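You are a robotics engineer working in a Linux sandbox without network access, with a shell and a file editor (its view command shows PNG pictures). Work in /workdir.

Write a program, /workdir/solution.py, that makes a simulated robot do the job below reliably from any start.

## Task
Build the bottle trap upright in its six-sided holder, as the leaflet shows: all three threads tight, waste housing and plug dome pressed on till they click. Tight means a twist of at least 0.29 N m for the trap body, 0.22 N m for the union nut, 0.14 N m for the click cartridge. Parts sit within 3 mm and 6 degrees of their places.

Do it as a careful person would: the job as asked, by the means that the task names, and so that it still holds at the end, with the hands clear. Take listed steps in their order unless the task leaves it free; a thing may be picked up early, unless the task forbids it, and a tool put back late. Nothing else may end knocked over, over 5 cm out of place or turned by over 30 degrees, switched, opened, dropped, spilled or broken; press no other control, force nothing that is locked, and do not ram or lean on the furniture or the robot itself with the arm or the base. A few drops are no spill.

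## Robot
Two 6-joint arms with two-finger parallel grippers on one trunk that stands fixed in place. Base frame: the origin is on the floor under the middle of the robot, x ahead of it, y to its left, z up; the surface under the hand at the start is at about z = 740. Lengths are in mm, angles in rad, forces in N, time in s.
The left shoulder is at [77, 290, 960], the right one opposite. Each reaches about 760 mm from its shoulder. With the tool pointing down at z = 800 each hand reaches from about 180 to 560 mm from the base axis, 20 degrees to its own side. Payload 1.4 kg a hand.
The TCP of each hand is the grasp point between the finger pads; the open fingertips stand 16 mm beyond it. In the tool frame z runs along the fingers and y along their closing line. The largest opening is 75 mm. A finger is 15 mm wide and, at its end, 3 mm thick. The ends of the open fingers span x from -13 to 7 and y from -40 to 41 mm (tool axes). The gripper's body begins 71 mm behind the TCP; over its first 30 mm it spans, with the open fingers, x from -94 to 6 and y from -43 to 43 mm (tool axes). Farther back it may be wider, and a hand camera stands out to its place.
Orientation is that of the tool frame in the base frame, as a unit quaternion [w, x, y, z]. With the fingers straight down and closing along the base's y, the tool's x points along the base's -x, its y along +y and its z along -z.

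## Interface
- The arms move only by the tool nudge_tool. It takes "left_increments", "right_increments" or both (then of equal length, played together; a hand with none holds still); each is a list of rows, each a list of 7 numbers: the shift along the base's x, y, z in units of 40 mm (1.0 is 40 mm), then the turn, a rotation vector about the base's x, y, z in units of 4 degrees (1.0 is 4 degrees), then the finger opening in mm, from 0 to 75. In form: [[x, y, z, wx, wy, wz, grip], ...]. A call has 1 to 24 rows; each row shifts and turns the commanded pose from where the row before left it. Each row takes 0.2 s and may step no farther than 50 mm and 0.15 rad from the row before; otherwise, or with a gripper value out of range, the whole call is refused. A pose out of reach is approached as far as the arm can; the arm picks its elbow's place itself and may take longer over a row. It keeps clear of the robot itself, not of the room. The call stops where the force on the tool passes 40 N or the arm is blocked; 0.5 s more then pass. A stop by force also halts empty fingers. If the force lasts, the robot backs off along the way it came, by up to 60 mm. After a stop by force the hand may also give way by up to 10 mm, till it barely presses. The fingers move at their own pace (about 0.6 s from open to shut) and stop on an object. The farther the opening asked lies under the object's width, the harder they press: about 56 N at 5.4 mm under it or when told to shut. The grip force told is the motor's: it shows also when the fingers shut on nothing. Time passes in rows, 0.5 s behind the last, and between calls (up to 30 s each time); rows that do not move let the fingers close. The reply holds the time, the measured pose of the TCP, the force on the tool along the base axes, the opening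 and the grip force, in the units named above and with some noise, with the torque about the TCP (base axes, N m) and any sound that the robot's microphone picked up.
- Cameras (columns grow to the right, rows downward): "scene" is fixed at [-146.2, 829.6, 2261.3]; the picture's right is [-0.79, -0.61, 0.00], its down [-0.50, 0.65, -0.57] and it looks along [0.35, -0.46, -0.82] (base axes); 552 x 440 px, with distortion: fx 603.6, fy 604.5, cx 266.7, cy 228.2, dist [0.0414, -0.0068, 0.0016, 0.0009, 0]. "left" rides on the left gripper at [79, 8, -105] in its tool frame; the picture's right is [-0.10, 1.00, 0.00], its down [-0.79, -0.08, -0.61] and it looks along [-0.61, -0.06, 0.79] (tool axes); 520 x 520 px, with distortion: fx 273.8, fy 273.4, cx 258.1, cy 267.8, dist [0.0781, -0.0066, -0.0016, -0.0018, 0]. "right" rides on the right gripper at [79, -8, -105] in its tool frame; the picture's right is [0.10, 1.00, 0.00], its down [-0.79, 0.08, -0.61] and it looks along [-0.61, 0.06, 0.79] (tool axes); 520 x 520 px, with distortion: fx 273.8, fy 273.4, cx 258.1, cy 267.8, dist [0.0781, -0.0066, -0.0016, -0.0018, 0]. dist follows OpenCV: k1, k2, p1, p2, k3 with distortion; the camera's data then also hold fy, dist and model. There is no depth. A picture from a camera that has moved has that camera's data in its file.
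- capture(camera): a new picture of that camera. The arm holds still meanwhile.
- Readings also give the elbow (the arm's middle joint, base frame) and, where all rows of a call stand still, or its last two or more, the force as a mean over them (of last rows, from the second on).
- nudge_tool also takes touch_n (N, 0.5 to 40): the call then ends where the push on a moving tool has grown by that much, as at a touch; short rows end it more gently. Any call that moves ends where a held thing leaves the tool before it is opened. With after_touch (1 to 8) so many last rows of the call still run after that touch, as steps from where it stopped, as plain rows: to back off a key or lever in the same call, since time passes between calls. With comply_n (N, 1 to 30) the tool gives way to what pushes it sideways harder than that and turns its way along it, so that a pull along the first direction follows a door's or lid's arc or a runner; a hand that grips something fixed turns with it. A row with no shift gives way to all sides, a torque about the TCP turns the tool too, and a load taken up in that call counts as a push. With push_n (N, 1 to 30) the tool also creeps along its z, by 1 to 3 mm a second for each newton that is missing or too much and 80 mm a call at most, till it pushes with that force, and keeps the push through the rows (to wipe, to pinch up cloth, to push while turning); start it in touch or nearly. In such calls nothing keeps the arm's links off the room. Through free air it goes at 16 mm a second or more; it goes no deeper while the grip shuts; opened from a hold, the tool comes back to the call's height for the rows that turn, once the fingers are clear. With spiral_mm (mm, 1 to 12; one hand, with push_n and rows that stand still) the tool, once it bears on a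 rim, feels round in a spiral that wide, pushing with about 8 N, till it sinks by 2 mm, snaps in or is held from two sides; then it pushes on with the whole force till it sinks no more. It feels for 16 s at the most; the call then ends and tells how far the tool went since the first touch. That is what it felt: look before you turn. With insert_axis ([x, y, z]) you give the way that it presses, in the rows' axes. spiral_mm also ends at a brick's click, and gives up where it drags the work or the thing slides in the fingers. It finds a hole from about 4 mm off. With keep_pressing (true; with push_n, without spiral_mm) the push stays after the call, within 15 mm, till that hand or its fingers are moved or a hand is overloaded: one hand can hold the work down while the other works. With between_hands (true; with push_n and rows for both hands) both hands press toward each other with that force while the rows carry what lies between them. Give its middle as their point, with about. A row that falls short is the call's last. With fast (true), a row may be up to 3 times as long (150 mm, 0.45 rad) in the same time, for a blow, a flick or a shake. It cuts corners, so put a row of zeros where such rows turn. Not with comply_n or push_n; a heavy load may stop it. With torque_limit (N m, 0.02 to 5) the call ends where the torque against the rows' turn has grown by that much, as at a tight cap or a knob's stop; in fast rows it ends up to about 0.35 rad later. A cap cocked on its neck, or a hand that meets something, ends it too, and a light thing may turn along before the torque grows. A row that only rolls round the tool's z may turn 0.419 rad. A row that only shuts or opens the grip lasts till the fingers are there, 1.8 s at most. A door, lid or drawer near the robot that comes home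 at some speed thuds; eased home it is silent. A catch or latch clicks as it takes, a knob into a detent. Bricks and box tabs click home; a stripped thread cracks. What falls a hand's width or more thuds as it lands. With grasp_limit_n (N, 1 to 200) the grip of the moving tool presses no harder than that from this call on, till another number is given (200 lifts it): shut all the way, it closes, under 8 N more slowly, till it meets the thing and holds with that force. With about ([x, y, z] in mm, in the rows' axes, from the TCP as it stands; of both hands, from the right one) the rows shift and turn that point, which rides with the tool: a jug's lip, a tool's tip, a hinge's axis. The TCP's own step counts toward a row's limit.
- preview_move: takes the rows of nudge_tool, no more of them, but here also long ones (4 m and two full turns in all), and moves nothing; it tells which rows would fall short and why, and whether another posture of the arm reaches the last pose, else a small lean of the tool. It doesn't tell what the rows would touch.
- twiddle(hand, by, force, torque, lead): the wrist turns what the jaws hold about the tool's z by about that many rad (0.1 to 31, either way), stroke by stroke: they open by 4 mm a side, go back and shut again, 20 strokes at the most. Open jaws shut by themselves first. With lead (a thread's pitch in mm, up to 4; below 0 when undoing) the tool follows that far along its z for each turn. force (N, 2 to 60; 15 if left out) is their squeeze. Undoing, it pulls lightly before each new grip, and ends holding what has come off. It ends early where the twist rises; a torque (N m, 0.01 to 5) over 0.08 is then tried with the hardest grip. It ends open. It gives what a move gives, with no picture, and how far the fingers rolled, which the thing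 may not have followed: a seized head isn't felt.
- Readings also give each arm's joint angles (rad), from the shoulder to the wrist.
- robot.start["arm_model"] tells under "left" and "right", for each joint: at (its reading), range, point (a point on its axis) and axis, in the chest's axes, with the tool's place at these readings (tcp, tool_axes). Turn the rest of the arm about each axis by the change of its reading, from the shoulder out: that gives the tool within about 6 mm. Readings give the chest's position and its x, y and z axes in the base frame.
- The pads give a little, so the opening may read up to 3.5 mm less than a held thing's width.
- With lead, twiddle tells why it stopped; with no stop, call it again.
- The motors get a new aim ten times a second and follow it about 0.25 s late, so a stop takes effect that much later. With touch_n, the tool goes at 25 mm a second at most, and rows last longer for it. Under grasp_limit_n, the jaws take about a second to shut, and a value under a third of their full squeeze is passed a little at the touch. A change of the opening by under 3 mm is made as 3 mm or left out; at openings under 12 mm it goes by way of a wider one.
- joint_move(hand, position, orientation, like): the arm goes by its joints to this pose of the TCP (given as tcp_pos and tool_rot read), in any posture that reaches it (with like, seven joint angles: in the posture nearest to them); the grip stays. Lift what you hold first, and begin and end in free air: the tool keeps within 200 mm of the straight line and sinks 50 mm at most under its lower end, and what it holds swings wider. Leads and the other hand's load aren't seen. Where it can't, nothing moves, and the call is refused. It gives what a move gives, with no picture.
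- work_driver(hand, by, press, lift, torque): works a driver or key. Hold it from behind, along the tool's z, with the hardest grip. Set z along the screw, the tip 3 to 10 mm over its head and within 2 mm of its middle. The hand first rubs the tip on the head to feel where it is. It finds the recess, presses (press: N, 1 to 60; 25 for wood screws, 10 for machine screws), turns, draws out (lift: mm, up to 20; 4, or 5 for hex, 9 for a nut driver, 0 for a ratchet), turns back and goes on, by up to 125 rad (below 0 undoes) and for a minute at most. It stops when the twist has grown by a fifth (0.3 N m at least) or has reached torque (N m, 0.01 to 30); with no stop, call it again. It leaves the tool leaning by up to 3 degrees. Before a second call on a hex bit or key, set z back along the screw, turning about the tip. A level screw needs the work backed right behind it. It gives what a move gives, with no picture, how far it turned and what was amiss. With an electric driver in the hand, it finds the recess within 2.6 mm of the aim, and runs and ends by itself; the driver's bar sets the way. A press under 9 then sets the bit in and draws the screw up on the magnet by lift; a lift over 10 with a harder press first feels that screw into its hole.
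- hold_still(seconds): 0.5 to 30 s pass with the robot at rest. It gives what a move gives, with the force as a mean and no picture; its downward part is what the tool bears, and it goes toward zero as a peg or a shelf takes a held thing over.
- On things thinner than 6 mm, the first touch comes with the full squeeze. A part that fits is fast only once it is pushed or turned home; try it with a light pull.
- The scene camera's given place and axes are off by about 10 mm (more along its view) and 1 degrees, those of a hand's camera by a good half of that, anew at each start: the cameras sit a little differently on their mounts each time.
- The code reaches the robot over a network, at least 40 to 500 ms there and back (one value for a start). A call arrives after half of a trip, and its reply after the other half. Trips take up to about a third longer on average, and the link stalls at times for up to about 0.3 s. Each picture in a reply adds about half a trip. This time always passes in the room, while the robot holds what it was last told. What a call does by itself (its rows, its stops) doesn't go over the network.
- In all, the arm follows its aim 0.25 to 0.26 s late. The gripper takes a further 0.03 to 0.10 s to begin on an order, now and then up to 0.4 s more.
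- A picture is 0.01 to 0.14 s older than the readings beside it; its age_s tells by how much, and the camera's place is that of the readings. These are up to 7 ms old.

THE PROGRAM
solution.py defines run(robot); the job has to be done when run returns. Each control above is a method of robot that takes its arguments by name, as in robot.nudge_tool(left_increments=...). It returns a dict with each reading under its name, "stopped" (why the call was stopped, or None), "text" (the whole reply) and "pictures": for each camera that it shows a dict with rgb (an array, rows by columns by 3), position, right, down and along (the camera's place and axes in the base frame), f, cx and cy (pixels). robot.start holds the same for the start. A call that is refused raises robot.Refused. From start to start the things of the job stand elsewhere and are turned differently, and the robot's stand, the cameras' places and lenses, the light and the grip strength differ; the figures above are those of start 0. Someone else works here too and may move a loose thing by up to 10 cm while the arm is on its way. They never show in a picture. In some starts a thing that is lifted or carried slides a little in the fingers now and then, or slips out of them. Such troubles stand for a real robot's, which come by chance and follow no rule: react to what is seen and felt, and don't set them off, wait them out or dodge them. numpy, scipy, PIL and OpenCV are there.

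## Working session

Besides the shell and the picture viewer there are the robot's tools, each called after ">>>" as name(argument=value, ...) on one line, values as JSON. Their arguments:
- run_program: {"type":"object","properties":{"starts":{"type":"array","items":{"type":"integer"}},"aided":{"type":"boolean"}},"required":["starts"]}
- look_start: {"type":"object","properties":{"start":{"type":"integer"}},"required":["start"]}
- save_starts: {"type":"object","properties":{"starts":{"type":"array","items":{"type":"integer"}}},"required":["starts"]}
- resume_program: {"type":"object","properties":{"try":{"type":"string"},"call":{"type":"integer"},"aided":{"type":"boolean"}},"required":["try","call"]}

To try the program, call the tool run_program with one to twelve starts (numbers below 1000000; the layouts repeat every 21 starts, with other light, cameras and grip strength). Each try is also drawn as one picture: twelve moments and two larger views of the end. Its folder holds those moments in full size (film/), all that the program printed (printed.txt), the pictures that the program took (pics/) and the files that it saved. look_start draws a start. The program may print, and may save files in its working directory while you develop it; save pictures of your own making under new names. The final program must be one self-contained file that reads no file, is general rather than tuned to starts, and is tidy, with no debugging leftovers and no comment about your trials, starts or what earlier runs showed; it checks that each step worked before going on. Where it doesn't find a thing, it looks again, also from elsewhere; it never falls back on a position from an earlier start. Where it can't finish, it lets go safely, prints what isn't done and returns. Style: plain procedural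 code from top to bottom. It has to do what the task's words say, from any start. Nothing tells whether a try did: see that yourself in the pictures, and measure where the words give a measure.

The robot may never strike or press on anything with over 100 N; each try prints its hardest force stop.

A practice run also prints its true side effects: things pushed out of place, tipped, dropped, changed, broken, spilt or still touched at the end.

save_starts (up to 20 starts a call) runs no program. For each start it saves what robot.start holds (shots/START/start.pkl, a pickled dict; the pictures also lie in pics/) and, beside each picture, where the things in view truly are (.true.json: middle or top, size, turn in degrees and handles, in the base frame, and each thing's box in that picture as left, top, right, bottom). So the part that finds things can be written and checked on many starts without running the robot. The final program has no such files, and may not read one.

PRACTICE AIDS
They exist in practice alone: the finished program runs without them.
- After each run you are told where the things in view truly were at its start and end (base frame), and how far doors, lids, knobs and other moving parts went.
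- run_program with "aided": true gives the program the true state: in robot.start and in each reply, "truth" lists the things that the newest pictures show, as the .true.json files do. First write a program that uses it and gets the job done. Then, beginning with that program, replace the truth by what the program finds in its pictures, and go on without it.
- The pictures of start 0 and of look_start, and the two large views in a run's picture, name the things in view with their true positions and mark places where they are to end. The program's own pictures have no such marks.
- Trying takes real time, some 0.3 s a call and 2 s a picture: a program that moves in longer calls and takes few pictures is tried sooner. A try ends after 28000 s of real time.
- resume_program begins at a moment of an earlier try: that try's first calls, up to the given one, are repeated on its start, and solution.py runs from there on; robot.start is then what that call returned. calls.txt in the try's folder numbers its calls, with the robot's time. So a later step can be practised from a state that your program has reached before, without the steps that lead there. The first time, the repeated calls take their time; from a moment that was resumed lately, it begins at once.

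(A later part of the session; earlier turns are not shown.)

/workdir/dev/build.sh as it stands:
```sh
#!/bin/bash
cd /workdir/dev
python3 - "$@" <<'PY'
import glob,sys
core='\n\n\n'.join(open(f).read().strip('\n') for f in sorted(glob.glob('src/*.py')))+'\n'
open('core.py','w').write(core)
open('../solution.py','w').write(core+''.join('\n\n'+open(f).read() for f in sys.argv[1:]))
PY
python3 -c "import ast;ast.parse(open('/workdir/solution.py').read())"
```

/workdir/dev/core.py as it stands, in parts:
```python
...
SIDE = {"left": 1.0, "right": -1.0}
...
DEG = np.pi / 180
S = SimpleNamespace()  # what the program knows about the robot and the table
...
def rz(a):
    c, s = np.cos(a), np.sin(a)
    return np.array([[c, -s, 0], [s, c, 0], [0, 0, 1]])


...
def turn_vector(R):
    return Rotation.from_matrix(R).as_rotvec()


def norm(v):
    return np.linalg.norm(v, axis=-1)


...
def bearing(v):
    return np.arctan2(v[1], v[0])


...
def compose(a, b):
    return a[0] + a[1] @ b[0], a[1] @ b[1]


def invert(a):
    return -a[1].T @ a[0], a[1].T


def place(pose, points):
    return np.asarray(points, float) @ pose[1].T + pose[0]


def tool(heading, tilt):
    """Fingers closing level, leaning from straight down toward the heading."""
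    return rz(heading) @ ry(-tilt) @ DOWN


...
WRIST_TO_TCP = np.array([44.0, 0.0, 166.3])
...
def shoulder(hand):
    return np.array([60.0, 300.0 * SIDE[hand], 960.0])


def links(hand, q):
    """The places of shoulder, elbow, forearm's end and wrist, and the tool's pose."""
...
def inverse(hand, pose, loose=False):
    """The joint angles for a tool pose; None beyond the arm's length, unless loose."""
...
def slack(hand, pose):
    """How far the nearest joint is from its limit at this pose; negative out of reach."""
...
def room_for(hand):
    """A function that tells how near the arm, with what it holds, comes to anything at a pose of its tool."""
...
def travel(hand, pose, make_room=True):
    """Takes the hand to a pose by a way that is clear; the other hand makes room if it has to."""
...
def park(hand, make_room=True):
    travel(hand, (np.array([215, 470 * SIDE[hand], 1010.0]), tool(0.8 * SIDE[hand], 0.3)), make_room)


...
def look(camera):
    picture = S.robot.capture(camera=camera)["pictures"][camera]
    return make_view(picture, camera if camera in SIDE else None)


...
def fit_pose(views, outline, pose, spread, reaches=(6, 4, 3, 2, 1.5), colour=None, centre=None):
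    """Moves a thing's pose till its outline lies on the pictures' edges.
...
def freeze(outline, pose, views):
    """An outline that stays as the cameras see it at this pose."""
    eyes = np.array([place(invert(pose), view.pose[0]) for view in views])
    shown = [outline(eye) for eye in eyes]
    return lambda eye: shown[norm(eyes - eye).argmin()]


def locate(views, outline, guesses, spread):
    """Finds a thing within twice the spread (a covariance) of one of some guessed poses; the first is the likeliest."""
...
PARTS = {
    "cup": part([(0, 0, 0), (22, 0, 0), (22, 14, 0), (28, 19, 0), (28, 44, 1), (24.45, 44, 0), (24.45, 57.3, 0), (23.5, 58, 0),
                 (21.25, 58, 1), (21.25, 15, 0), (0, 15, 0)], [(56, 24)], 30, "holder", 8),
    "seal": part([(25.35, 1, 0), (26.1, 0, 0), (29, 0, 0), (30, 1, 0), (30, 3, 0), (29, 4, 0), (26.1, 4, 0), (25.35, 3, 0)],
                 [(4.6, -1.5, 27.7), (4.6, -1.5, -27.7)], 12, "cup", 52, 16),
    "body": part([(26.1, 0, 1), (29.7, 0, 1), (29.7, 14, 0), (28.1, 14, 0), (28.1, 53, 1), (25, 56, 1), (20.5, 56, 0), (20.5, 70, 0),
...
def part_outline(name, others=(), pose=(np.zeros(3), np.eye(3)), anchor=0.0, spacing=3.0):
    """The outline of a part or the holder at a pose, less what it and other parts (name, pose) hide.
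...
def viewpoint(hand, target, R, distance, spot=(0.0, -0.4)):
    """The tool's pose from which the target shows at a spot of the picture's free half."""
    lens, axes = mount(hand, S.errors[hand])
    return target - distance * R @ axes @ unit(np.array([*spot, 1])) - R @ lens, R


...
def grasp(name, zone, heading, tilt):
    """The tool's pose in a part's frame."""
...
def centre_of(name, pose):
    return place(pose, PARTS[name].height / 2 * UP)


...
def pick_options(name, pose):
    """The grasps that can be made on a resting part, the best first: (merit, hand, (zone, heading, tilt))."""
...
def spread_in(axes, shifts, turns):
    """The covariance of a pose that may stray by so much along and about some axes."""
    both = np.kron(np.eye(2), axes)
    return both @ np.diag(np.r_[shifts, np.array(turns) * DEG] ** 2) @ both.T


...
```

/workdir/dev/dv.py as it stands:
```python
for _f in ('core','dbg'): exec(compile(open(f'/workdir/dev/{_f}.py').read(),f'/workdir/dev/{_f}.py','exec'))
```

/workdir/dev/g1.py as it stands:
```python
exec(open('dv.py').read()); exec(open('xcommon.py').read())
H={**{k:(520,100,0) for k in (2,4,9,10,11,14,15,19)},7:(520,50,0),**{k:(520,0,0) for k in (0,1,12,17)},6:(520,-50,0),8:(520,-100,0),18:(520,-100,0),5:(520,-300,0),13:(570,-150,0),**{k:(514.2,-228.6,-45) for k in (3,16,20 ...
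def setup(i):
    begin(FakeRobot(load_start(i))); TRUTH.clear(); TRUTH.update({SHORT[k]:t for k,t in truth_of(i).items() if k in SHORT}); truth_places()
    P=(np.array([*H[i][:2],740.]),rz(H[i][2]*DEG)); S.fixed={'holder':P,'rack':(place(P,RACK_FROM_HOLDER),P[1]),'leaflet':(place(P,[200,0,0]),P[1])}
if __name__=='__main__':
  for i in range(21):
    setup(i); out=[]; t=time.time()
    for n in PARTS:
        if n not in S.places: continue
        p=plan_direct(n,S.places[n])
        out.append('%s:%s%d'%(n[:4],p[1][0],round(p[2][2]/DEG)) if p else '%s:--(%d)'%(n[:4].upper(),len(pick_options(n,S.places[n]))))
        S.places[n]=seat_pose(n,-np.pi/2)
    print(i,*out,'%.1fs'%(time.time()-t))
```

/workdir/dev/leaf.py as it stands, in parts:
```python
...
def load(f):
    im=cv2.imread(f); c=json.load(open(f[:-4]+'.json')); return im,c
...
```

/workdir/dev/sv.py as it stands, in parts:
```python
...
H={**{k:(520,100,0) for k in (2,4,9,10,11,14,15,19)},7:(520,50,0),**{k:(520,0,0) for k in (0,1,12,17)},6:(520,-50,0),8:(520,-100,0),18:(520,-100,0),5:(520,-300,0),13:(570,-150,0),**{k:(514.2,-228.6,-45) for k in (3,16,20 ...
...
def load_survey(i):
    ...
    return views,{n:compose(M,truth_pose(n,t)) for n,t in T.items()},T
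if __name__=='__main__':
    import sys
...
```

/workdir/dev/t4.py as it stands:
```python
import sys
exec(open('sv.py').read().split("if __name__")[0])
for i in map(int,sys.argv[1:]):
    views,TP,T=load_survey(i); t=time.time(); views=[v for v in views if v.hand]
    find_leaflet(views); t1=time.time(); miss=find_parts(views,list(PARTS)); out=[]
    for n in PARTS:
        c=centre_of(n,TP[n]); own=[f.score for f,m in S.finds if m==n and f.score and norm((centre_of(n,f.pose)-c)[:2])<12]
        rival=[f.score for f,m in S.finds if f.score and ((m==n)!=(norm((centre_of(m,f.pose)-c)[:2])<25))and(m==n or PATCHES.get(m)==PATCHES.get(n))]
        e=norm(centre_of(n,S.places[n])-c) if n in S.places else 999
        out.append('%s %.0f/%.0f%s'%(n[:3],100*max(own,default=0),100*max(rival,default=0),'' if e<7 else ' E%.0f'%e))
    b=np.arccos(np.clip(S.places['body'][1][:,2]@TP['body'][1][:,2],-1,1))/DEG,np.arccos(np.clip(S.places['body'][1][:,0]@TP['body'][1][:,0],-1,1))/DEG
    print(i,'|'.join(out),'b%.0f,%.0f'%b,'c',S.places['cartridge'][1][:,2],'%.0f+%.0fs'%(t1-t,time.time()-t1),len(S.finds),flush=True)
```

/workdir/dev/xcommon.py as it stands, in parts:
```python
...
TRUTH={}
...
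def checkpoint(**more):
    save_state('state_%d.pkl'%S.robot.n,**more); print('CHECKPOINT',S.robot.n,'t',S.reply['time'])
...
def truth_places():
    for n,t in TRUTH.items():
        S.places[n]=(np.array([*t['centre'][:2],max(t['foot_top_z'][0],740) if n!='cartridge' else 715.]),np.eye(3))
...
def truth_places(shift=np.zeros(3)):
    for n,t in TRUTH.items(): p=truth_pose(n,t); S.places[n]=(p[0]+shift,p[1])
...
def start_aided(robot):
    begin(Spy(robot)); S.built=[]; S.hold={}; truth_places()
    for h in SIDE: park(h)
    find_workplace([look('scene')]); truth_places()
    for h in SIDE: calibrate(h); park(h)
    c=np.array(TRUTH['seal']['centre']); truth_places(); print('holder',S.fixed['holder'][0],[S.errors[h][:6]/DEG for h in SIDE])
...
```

View /workdir/runs/041_start0/diff.png

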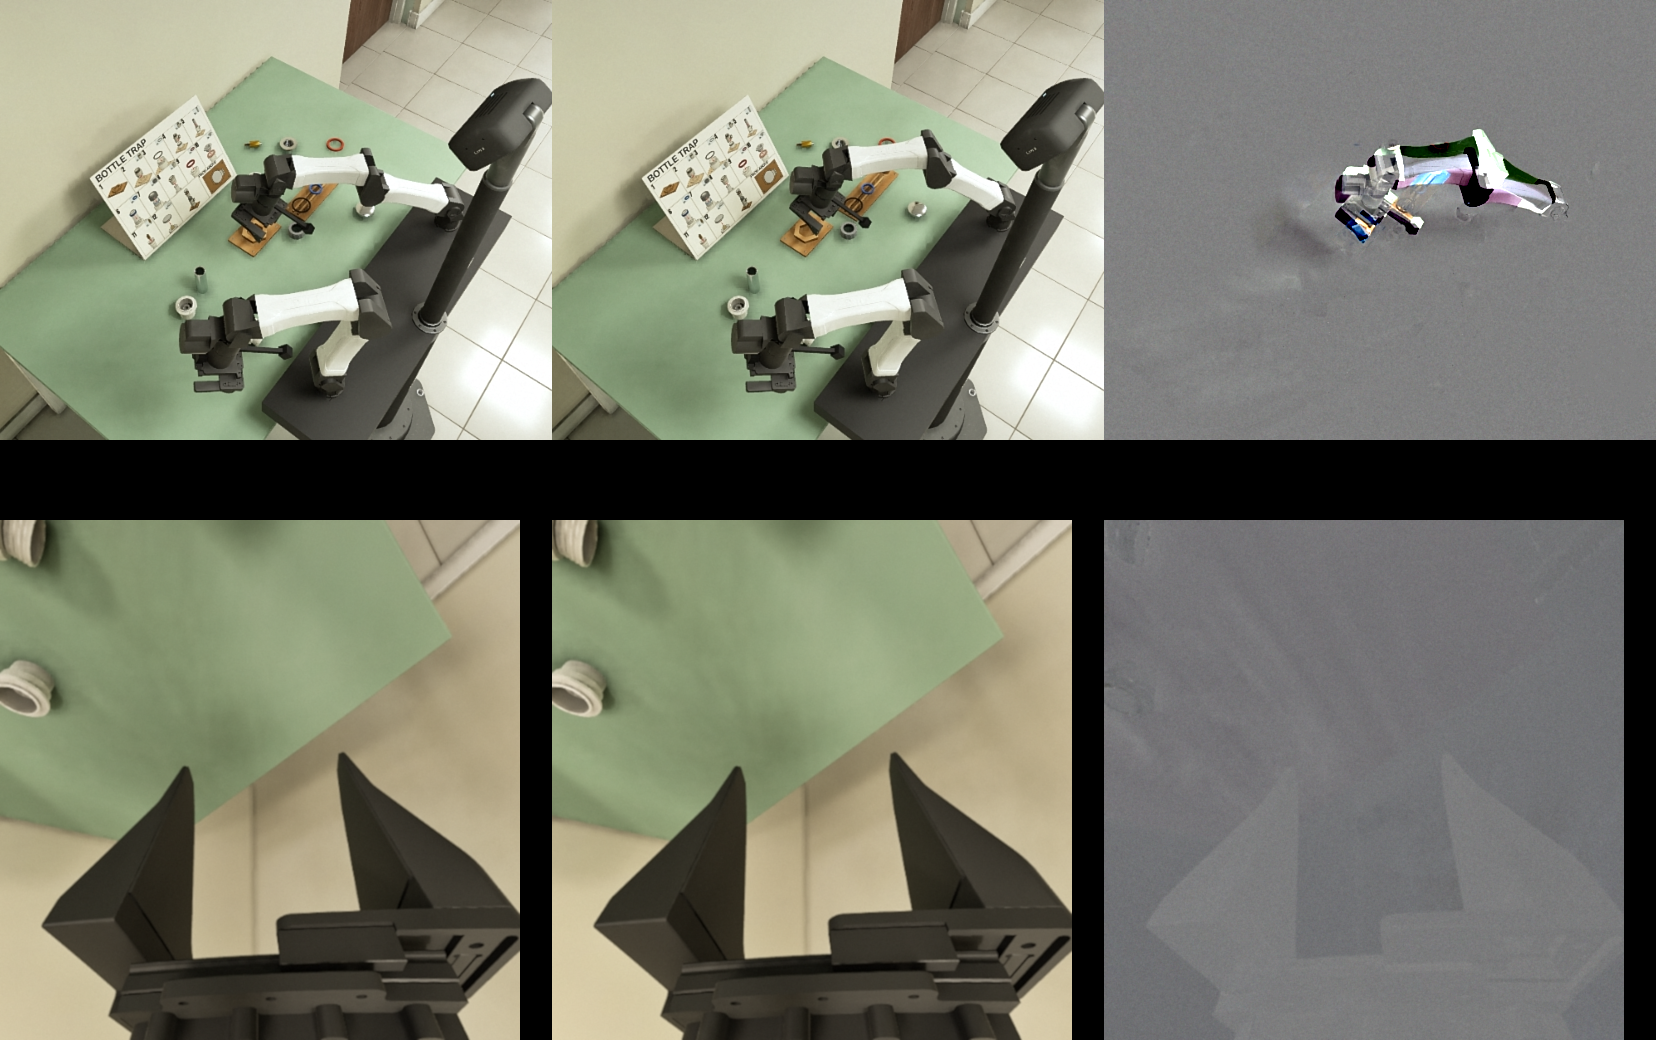

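```bash
cd /workdir/dev
cat > e7.py <<'EOF'
def run(robot):
    start_aided(robot); S.unseen=False; truth_places(); random=np.random.default_rng(3); log=[]
    for h in SIDE:
        room=room_for(h); ch=[]
        for _ in range(30000):
            target=S.fixed['holder' if random.random()<.6 else 'rack'][0]
            R=tool(bearing(target-shoulder(h))+random.uniform(-1.4,1.4),random.uniform(-.4,1.1))
            pose=viewpoint(h,target,R,random.uniform(150,420),(random.uniform(-.5,.5),random.uniform(-.6,-.2)))
            if slack(h,pose)>.04 and pose[0][2]>800:
                q=inverse(h,pose)
                if (q[1]>.75 or q[2]<.9) and room(pose)>35: ch.append((q,pose))
            if len(ch)>400: break
        done=[]
        for k in range(28):
            q,pose=max(ch,key=lambda c:min([norm((c[0]-d)*[1,3,2,.4,.3,.2]) for d in done],default=0)); done.append(q)
            try: travel(h,pose)
            except Trouble as e: print(e); continue
            log.append((h,S.reply[h+'_joint angles'],S.reply[h+'_contact_force'])); look(h)
        park(h)
    checkpoint(log=log)
EOF
./build.sh xcommon.py e7.py
```

```text
(no output)
```

>>> run_program(starts=[0,15,16], aided=true)

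```text
start 0: the program ran to its end; ended at 407 s after 172 calls; force stops 0; side effects: none; picture: runs/042_start0/film.png
truly, at the start (base frame, mm): trap cup middle [625.0, -140.0, 769.0], turned -100.0 degrees; cup seal middle [465.0, -167.0, 756.0], turned -90.0 degrees; dip tube middle [521.0, 242.0, 790.0], turned -168.0 degrees; cone washer middle [465.0, -246.0, 758.0], turned -94.0 degrees; basin gasket middle [527.0, -456.0, 744.0], turned 50.0 degrees; waste strainer middle [648.0, -352.0, 751.0], turned -124.0 degrees; trap body middle [323.0, 280.0, 766.0], turned -175.0 degrees; union nut middle [422.0, -81.0, 752.0], turned -147.0 degrees; waste housing middle [505.0, 324.0, 764.0], turned 59.0 degrees; click cartridge middle [747.0, -283.0, 751.0], turned 42.0 degrees; plug dome middle [298.0, -276.0, 751.0], turned -166.0 degrees
truly, at the end (base frame, mm): trap cup middle [625.0, -140.0, 769.0], turned -100.0 degrees; cup seal middle [465.0, -167.0, 756.0], turned -90.0 degrees; dip tube middle [521.0, 242.0, 790.0], turned -168.0 degrees; cone washer middle [465.0, -246.0, 758.0], turned -94.0 degrees; basin gasket middle [527.0, -456.0, 744.0], turned 50.0 degrees; waste strainer middle [648.0, -352.0, 751.0], turned -124.0 degrees; trap body middle [323.0, 280.0, 766.0], turned -175.0 degrees; union nut middle [422.0, -81.0, 752.0], turned -147.0 degrees; waste housing middle [505.0, 324.0, 764.0], turned 59.0 degrees; click cartridge middle [747.0, -283.0, 751.0], turned 42.0 degrees; plug dome middle [298.0, -276.0, 751.0], turned -166.0 degrees
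holder [504.72  -3.33 740.  ] [array([0.76, 0.09, 0.13, 2.68, 1.14, 0.06]), array([-0.87, -0.  ,  0.12,  3.37, -1.07, -1.54])]
CHECKPOINT 172 t 406.2

start 15: the program ran to its end; ended at 331 s after 172 calls; force stops 0; side effects: none; picture: runs/042_start15/film.png
truly, at the start (base frame, mm): trap cup middle [501.0, 322.0, 769.0], turned 36.0 degrees; cup seal middle [467.0, -69.0, 756.0], turned -91.0 degrees; dip tube middle [410.0, 530.0, 790.0], turned -35.0 degrees; cone washer middle [461.0, -156.0, 758.0], turned -91.0 degrees; basin gasket middle [605.0, -370.0, 744.0], turned 109.0 degrees; waste strainer middle [661.0, -137.0, 751.0], turned -71.0 degrees; trap body middle [301.0, 142.0, 766.0], turned 86.0 degrees; union nut middle [401.0, 58.0, 752.0], turned -139.0 degrees; waste housing middle [586.0, 233.0, 764.0], turned -177.0 degrees; click cartridge middle [584.0, 21.0, 751.0], turned -152.0 degrees; plug dome middle [373.0, -339.0, 751.0], turned 124.0 degrees
truly, at the end (base frame, mm): trap cup middle [501.0, 322.0, 769.0], turned 36.0 degrees; cup seal middle [467.0, -69.0, 756.0], turned -91.0 degrees; dip tube middle [410.0, 530.0, 790.0], turned -35.0 degrees; cone washer middle [461.0, -156.0, 758.0], turned -91.0 degrees; basin gasket middle [605.0, -370.0, 744.0], turned 109.0 degrees; waste strainer middle [661.0, -137.0, 751.0], turned -71.0 degrees; trap body middle [301.0, 142.0, 766.0], turned 86.0 degrees; union nut middle [401.0, 58.0, 752.0], turned -139.0 degrees; waste housing middle [586.0, 233.0, 764.0], turned -177.0 degrees; click cartridge middle [584.0, 21.0, 751.0], turned -152.0 degrees; plug dome middle [373.0, -339.0, 751.0], turned 124.0 degrees
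holder [523.48  81.74 740.  ] [array([ 2.19,  0.  ,  1.11, -4.74, -0.7 ,  0.15]), array([-2.54, -0.84,  0.24,  3.27, -1.74,  4.92])]
CHECKPOINT 172 t 331.2

start 16: the program ran to its end; ended at 278 s after 172 calls; force stops 0; side effects: none; picture: runs/042_start16/film.png
truly, at the start (base frame, mm): trap cup middle [665.0, 25.0, 769.0], turned -127.0 degrees; cup seal middle [352.0, -305.0, 756.0], turned -135.0 degrees; dip tube middle [467.0, -5.0, 790.0], turned 70.0 degrees; cone washer middle [305.0, -353.0, 758.0], turned -134.0 degrees; basin gasket middle [531.0, -613.0, 744.0], turned -116.0 degrees; trap body middle [475.0, -131.0, 766.0], turned 95.0 degrees; union nut middle [650.0, -86.0, 752.0], turned 148.0 degrees; waste housing middle [659.0, -201.0, 764.0], turned -102.0 degrees; click cartridge middle [434.0, -478.0, 751.0], turned 21.0 degrees; plug dome middle [448.0, -371.0, 751.0], turned 103.0 degrees
truly, at the end (base frame, mm): trap cup middle [665.0, 25.0, 769.0], turned -127.0 degrees; cup seal middle [352.0, -305.0, 756.0], turned -135.0 degrees; dip tube middle [467.0, -5.0, 790.0], turned 70.0 degrees; cone washer middle [305.0, -353.0, 758.0], turned -134.0 degrees; basin gasket middle [531.0, -613.0, 744.0], turned -116.0 degrees; trap body middle [475.0, -131.0, 766.0], turned 95.0 degrees; union nut middle [650.0, -86.0, 752.0], turned 148.0 degrees; waste housing middle [659.0, -201.0, 764.0], turned -102.0 degrees; click cartridge middle [434.0, -478.0, 751.0], turned 21.0 degrees; plug dome middle [448.0, -371.0, 751.0], turned 103.0 degrees
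holder [ 503.   -243.87  740.  ] [array([ 2.21, -0.04,  0.92, -4.58, -0.1 ,  2.89]), array([-2.06, -0.47,  0.64,  1.19, -0.92, -1.99])]
CHECKPOINT 172 t 277.9
```

```bash
cd /workdir/dev; cat > t11.py <<'EOF'
import sys
exec(open('sv.py').read().split("if __name__")[0].replace("03[78]_","042_"))
out=[]
for i in map(int,sys.argv[1:]):
    views,TP,T=load_survey(i); views=[v for v in views if v.hand]; c=S.fixed['holder'][0]
    P=(np.array([*H[i%21][:2],740.]),rz(H[i%21][2]*DEG)); G=compose(P,invert(S.fixed['holder']))
    for k,v in enumerate(views):
        def outline(eye):
            cs=[]
            for o,p in [(holder_outline,S.fixed['holder']),(rack_outline,S.fixed['rack'])]+[(part_outline(n,spacing=6),TP[n]) for n in ('cup','nut','housing','gasket','strainer','seal','washer','dome') if norm(TP[n][0]-v.pose[0])<450]:
                Q,Tn=o(place(invert(p),eye+c)); cs.append((place(p,Q)-c,Tn@p[1].T))
            return [np.vstack(x) for x in zip(*cs)]
        f=locate([v],outline,[(c,rz(a*DEG)) for a in (0,-1.5,1.5)],spread_in(np.eye(3),[16,16,2],[.5,.5,1.5])); f=fit_pose([v],freeze(outline,f.pose,[v]),f.pose,[20]*3+[.06]*3,(5,4,3,2,1.5,1.5))
        M=compose((c,np.eye(3)),invert(f.pose)); true=compose(M,v.tool)
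        out.append((i,k,v.hand,f.support,f.count,v.read,v.tool,true,compose(G,true)))
pickle.dump(out,open('st_%s.pkl'%sys.argv[1],'wb'))
EOF
export OMP_NUM_THREADS=1; python3 t11.py 0 & python3 t11.py 15 16; wait
cat > t12.py <<'EOF'
exec(open('dv.py').read())
D=[x for f in (0,15) for x in pickle.load(open('st_%d.pkl'%f,'rb'))]
im=np.full((1500,1600,3),255,np.uint8)
for r,(i,h) in enumerate([(i,h) for i in (0,15,16) for h in SIDE]):
    for (j,k,hh,s,n,read,tool_,true,real) in D:
        if j==i and hh==h and s>.5:
            q=inverse(h,read,True); e=(true[0]-tool_[0])@rz(-SIDE[h]*q[0]); W=links(h,q)[0]
            for c,(x,lo,hi) in enumerate([(q[1],-.4,1.6),(q[2],2.4,.2),(norm((read[0]-shoulder(h))[:2]),200,800),(norm(W[2]-W[0]),300,520)]):
                for a,col in enumerate([(255,0,0),(0,160,0),(0,0,255)]):
                    cv2.circle(im,(int(c*400+10+380*(x-lo)/(hi-lo)),int(r*250+125-4*e[a])),3,col,-1)
    cv2.line(im,(0,r*250+125),(1600,r*250+125),(0,0,0)); cv2.putText(im,'%d %s  q1 | q2 | radius | wrist dist'%(i,h),(5,r*250+20),0,.5,(0,0,0))
cv2.imwrite('a.png',im[...,::-1])
EOF
python3 t12.py
```

```text
(no output)
```

View /workdir/dev/a.png

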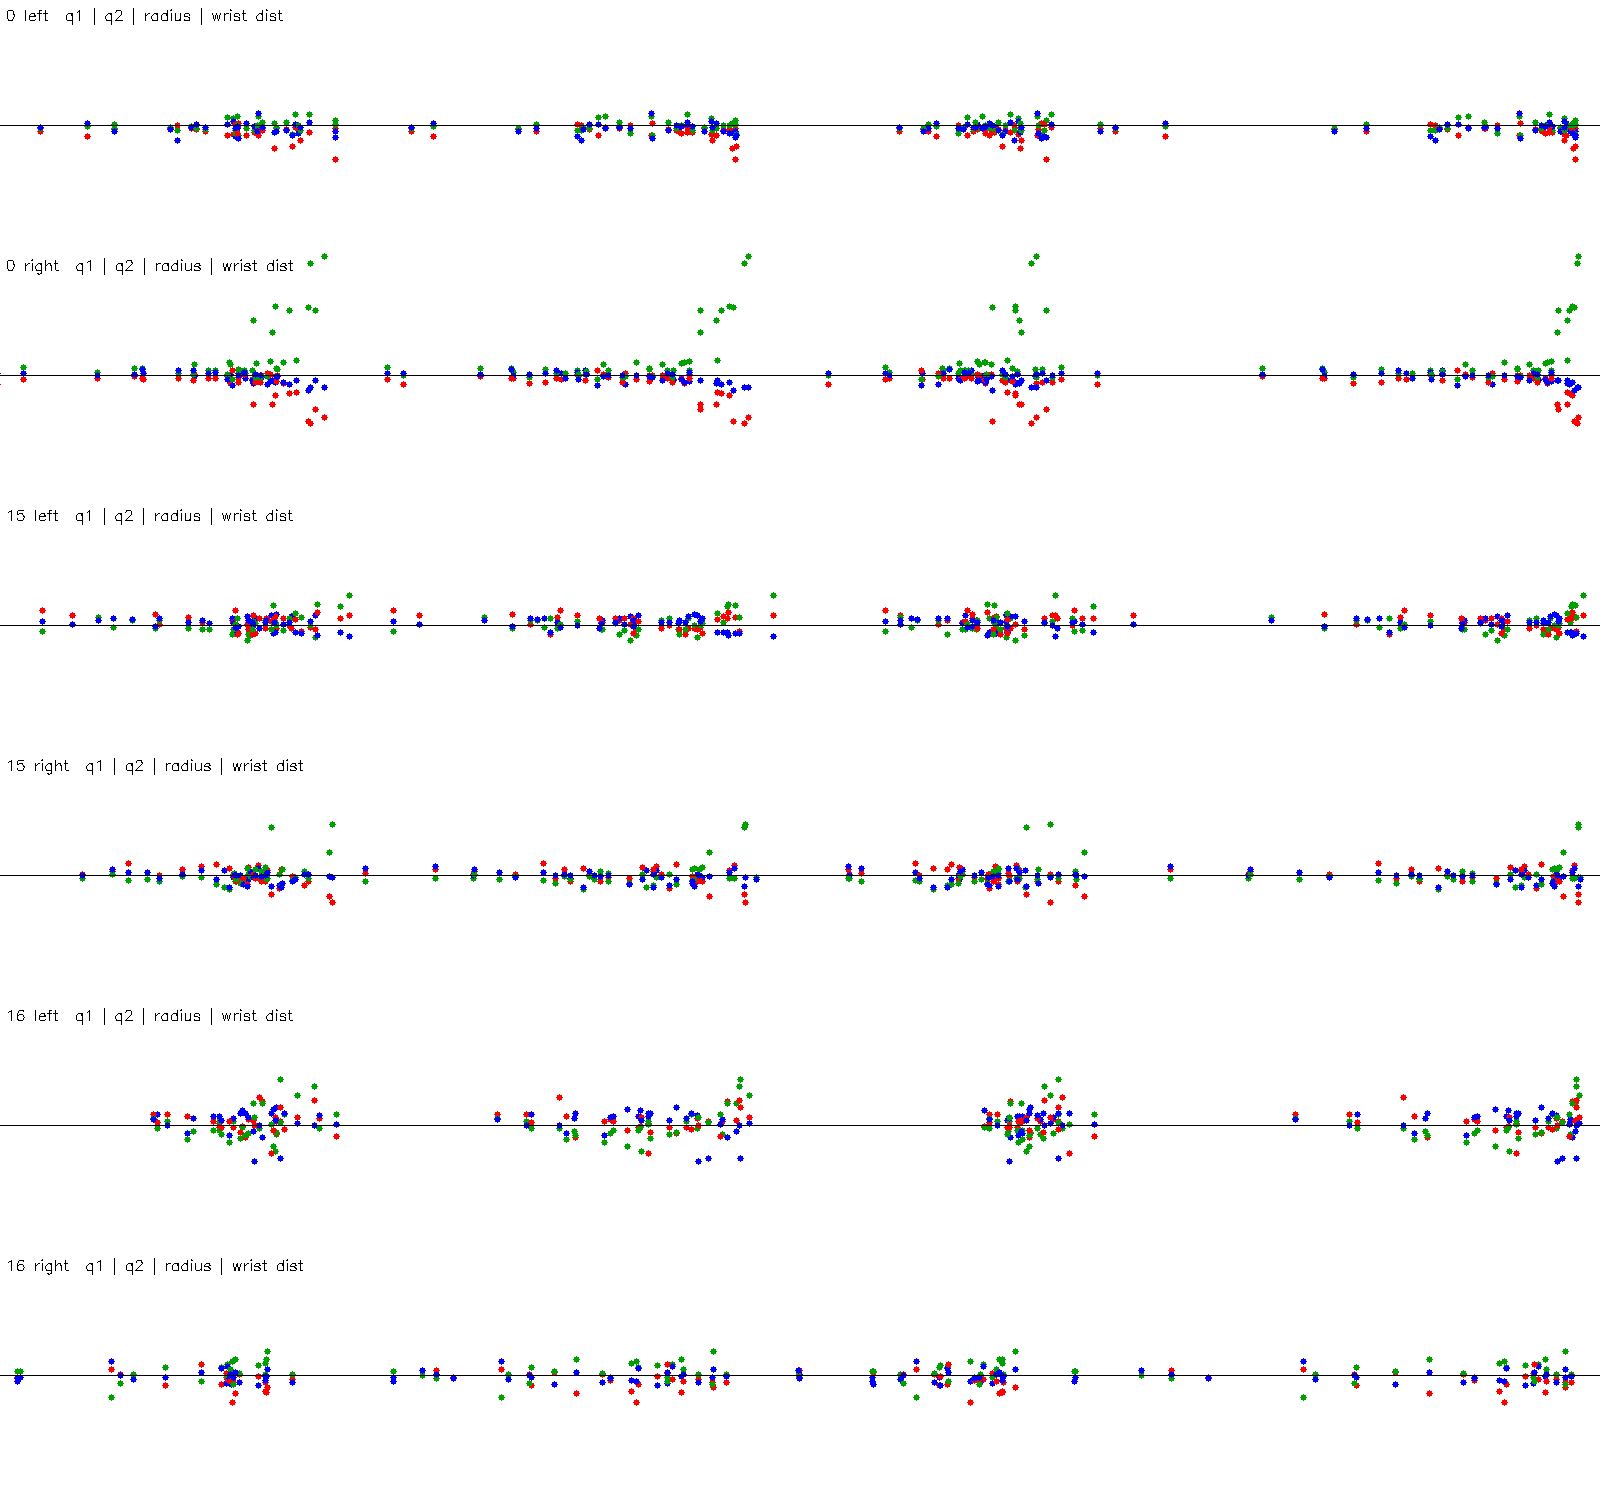

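```bash
cd /workdir/dev; cat > t13.py <<'EOF'
exec(open('dv.py').read())
D=[x for f in (0,15) for x in pickle.load(open('st_%d.pkl'%f,'rb'))]
for i,h in ((0,'right'),(15,'right')):
    rows=[]
    for (j,k,hh,s,n,read,tool_,true,real) in D:
        if j==i and hh==h and s>.5:
            q=inverse(h,read,True); qt=inverse(h,real,True); W=lambda p:p[0]-p[1]@WRIST_TO_TCP
            rows.append((q[2],'%s dq %s dTCP %s dW %s rot %s'%(q,(qt-q)/DEG,(real[0]-read[0]).round(0),(W(real)-W(read)).round(0),(turn_vector(real[1]@read[1].T)/DEG).round(1))))
    rows.sort(); print(i,h)
    for r in (rows[:16:1]+rows[16::3] if i==0 else rows[:8]+rows[8::6]): print(r[1])
EOF
python3 t13.py
```

```text
0 right
[0.6  1.26 0.44 1.26 1.99 1.32] dq [  1.71   6.66 -11.56   9.28  -0.98  -1.81] dTCP [-22.   8. -11.] dW [-9. 13. -9.] rot [-2.4  4.6  3.5]
[ 0.58  1.18  0.47  1.28  1.21 -1.2 ] dq [  1.75   7.32 -12.88   9.73  -0.15  -1.27] dTCP [-19.   7. -10.] dW [-9. 14. -9.] rot [-2.1  3.   2.9]
[0.02 1.17 0.53 1.43 1.51 0.83] dq [  1.61   9.05 -16.56  11.68  -0.86  -1.34] dTCP [-11.  15.  -3.] dW [ 2. 15. -7.] rot [0.7 4.1 2.9]
[0.79 1.   0.55 1.3  1.81 0.74] dq [  0.3    9.93 -17.84  12.27  -0.74  -1.93] dTCP [-9. -3. -9.] dW [ 2.  6. -9.] rot [-3.2  3.6  2.3]
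[0.77 1.07 0.6  1.37 2.01 1.53] dq [  0.19   7.22 -12.36   9.22  -0.69  -2.07] dTCP [-9. -4. -9.] dW [ 2.  4. -8.] rot [-3.   4.   2.1]
[-0.54  1.11  0.62  1.44  0.85 -1.68] dq [ 1.04  4.34 -7.97  5.86 -0.87  0.31] dTCP [ 2. 12. -1.] dW [ 8.  6. -2.] rot [2.  1.7 0.8]
[ 0.3   0.88  0.63  1.21  1.29 -0.64] dq [  0.82   8.09 -14.22  10.32  -0.21  -1.37] dTCP [-7.  6. -9.] dW [ 5.  9. -7.] rot [-1.4  3.5  2.1]
[ 0.25  1.21  0.72  0.93  0.64 -1.29] dq [  0.87  14.09 -27.45  19.27  -0.4   -3.57] dTCP [-6.  8. -7.] dW [ 6. 10. -6.] rot [-0.9  2.9  3. ]
[ 0.21  0.98  0.72  1.26  0.81 -1.54] dq [  0.55   6.04 -10.54   8.25  -0.25  -1.07] dTCP [-4.  5. -6.] dW [ 5.  6. -5.] rot [-0.5  3.   1.4]
[ 0.79  0.97  0.78  1.39  1.69 -0.89] dq [-1.08  5.39 -8.61  6.71  0.01 -1.9 ] dTCP [ 5. -8. -5.] dW [12. -1. -7.] rot [-2.6  2.7  0.8]
[ 0.67  0.68  0.78  1.44  1.48 -0.48] dq [ -1.18   6.75 -11.07   8.35  -0.26  -2.  ] dTCP [ 5. -8. -4.] dW [14. -1. -4.] rot [-2.5  2.9  0.8]
[-0.14  1.04  0.81  1.31  1.41  1.08] dq [  0.35   7.45 -13.5   10.09  -0.66  -0.83] dTCP [-1.  5. -1.] dW [10.  2. -4.] rot [1.2 3.8 1.1]
[ 0.13  0.9   0.83  1.41  1.59 -0.11] dq [ -0.09   6.5  -11.35   8.38  -0.64  -1.19] dTCP [-0.  0. -0.] dW [10.  1. -3.] rot [0.2 3.6 1.1]
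[0.34 0.88 0.88 1.42 1.49 0.77] dq [-0.61  5.16 -8.69  6.8  -0.03 -1.36] dTCP [ 1. -5. -1.] dW [10. -2. -3.] rot [-0.9  3.   0.7]
[-0.13  0.89  0.88  1.19  1.19 -1.27] dq [-0.08  5.08 -8.94  7.01 -0.56 -0.63] dTCP [-0.  1. -3.] dW [ 8. -2. -3.] rot [0.8 2.8 0.6]
[0.13 0.65 0.91 1.47 1.6  0.42] dq [-0.05  5.92 -9.71  7.48 -0.13 -0.75] dTCP [ 0. -0. -0.] dW [11.  1. -2.] rot [-0.4  3.7  0.7]
[0.86 0.76 0.94 1.41 2.04 1.69] dq [-1.37  4.62 -6.62  5.72 -0.39 -2.39] dTCP [  4. -10.  -7.] dW [14. -1. -7.] rot [-3.4  3.4  0.8]
[1.1  1.01 1.02 0.78 2.49 1.28] dq [-1.93  2.89 -3.7   3.34 -1.14 -3.68] dTCP [ 11. -14. -12.] dW [17. -4. -9.] rot [-4.6  2.9  0.6]
[0.74 0.92 1.17 0.42 1.89 0.48] dq [-1.58  3.58 -5.32  5.58 -0.91 -2.49] dTCP [  6. -14. -13.] dW [15. -6. -9.] rot [-3.5  3.1  0.9]
[-0.33  0.77  1.32  1.22  1.43  0.6 ] dq [ 0.21  3.41 -5.4   5.04 -1.16 -0.74] dTCP [2. 4. 2.] dW [ 9. -1. -2.] rot [2.1 2.4 0.7]
[ 0.7   0.75  1.43  0.64  1.39 -0.59] dq [-1.49  3.43 -4.85  5.58 -0.31 -2.32] dTCP [  6. -12.  -8.] dW [14. -4. -7.] rot [-2.6  2.7  0.8]
[0.18 0.3  1.52 1.12 1.75 1.04] dq [-0.29  3.44 -4.29  4.56 -0.32 -0.86] dTCP [-1. -2. -3.] dW [10.  0. -2.] rot [-0.5  3.8  0.6]
[ 0.82  0.76  1.71 -0.24  2.27  0.54] dq [-1.9   2.39 -2.99  3.73 -1.55 -2.98] dTCP [ 10. -13. -15.] dW [16. -6. -9.] rot [-4.2  2.9  0.8]
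[0.98 0.26 1.99 0.29 2.38 0.32] dq [-2.01  2.5  -1.94  2.17 -1.15 -3.67] dTCP [  9. -10. -10.] dW [14. -2. -7.] rot [-4.6  2.7  0.8]
15 right
[ 0.8   1.1   0.39  1.44  1.41 -1.12] dq [-1.4   4.91 -8.79  7.58 -0.71  3.35] dTCP [ -3. -16.  -6.] dW [ 9. -9. -5.] rot [-2.1  3.9 -4.5]
[ 0.55  1.3   0.46  1.14  0.78 -1.41] dq [ -0.2    6.56 -12.55  10.78  -1.33   3.45] dTCP [-15.  -7.  -4.] dW [-0. -2. -4.] rot [-2.2  7.1 -2.3]
[ 0.33  0.98  0.46  1.33  1.08 -1.07] dq [  0.29   6.94 -12.74  10.41  -1.07   4.2 ] dTCP [-14.   3.  -6.] dW [ 3.  4. -4.] rot [-0.1  7.  -2.9]
[1.05 0.91 0.52 1.28 1.79 0.42] dq [ -1.79   8.41 -16.01  11.76  -2.32   3.02] dTCP [  2. -12.  -7.] dW [14. -6. -4.] rot [-1.4  4.7 -3.6]
[ 0.75  0.96  0.55  1.27  1.42 -0.61] dq [ -1.57   9.26 -17.63  12.91  -1.62   3.17] dTCP [ -2. -13.  -5.] dW [13. -7. -3.] rot [-1.5  5.5 -4. ]
[ 0.44  1.28  0.67  0.55  0.61 -0.98] dq [-0.8   4.18 -7.97  9.04 -1.84  2.69] dTCP [-9. -9. -7.] dW [ 4. -7. -6.] rot [-1.   7.8 -1. ]
[ 0.69  0.94  0.7   1.34  1.47 -1.7 ] dq [-1.1   2.03 -3.1   4.59 -0.79  3.49] dTCP [ -5. -15.  -6.] dW [ 6. -7. -4.] rot [-1.5  3.8 -4.4]
[ 0.76  0.89  0.72  1.37  1.35 -1.27] dq [-1.24  2.54 -4.14  5.54 -0.69  3.28] dTCP [ -5. -15.  -4.] dW [ 8. -7. -3.] rot [-2.4  4.2 -4.3]
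[1.2  1.17 0.73 0.79 2.35 0.96] dq [-1.83 -1.89  5.25 -1.33 -2.63  1.81] dTCP [  6. -16. -13.] dW [ 13. -14.  -8.] rot [ 0.4  3.  -1.9]
[1.15 0.88 0.95 1.32 2.19 1.61] dq [-1.92 -0.25  1.58  1.13 -1.44  2.53] dTCP [  6. -15.  -6.] dW [ 13. -10.  -5.] rot [-0.3  1.7 -4. ]
[-0.39  0.83  1.13  1.18  0.71 -1.7 ] dq [-0.17  4.2  -7.93  6.88 -0.92  4.85] dTCP [-0.  1.  3.] dW [ 9. -5.  2.] rot [ 3.4  6.  -3.3]
[0.09 0.75 1.4  1.08 1.37 0.87] dq [-1.74  4.05 -6.59  6.13 -1.76  2.89] dTCP [ 7. -5.  3.] dW [ 13. -12.  -2.] rot [ 1.1  4.3 -4.8]
[ 0.75  0.78  1.79 -0.5   1.58 -0.09] dq [-2.04  1.3  -1.64  4.23 -3.56  3.24] dTCP [  1. -10. -16.] dW [ 13. -10.  -7.] rot [ 0.8  6.  -0.6]
```

```bash
cd /workdir/dev
cat > t14.py <<'EOF'
exec(open('g1.py').read().split("if __name__")[0])
for i in range(21):
    setup(i); S.unseen=False; st=pickle.load(open(__import__('glob').glob(f'/workdir/runs/03[78]_start{i}/state_*.pkl')[0],'rb')); TRUTH.update(st[1]); truth_places(); del S.fixed['leaflet']; out=[]
    for n in PARTS:
        c=centre_of(n,S.places[n]); r=min(norm((c-shoulder(h))[:2]) for h in SIDE)
        if r>590 or r<230:
            o=pick_options(n,S.places[n]); qs=[(inverse(h,compose(S.places[n],grasp(n,*w)))[2],np.arccos(-compose(S.places[n],grasp(n,*w))[1][2,2])/DEG) for _,h,w in o]
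            out.append('%s %.0f: '%(n[:4],r)+('q2 %.2f t%.0f'%max(qs) if qs else 'NONE'))
    print(i,' | '.join(out))
EOF
python3 t14.py
```

```text
0 stra 590: q2 1.64 t56 | cart 687: NONE
1 dome 623: q2 1.39 t52
2 hous 654: q2 1.36 t61 | stra 717: NONE
3 body 649: q2 0.85 t28 | tube 594: q2 1.73 t61 | hous 708: q2 0.82 t61 | gask 601: q2 1.55 t52
4 nut 613: q2 1.41 t52
5 tube 604: q2 1.68 t61
6 dome 606: q2 1.50 t52
7 cup 600: q2 1.62 t56 | tube 615: q2 1.62 t61 | nut 631: q2 1.33 t52
8 tube 611: q2 1.63 t61 | hous 598: q2 1.72 t61
9 gask 645: q2 1.24 t52 | dome 623: q2 1.29 t48
10 cart 614: NONE
11 hous 597: q2 1.61 t61 | gask 592: q2 1.61 t52
12 cup 689: q2 1.06 t61 | nut 625: q2 1.37 t52
13 body 623: q2 1.59 t54 | dome 613: q2 1.31 t48
14 nut 599: q2 1.55 t52 | gask 612: q2 1.48 t52
15 stra 623: q2 1.47 t56 | cart 594: q2 1.35 t48
16 cup 665: q2 1.27 t61 | nut 628: q2 1.16 t48 | hous 607: q2 1.57 t56 | stra 176: NONE
17 dome 605: q2 1.51 t52
18 
19 cup 601: q2 1.60 t56 | gask 610: q2 1.37 t48
20 tube 658: q2 1.33 t61 | hous 636: q2 1.48 t61
```

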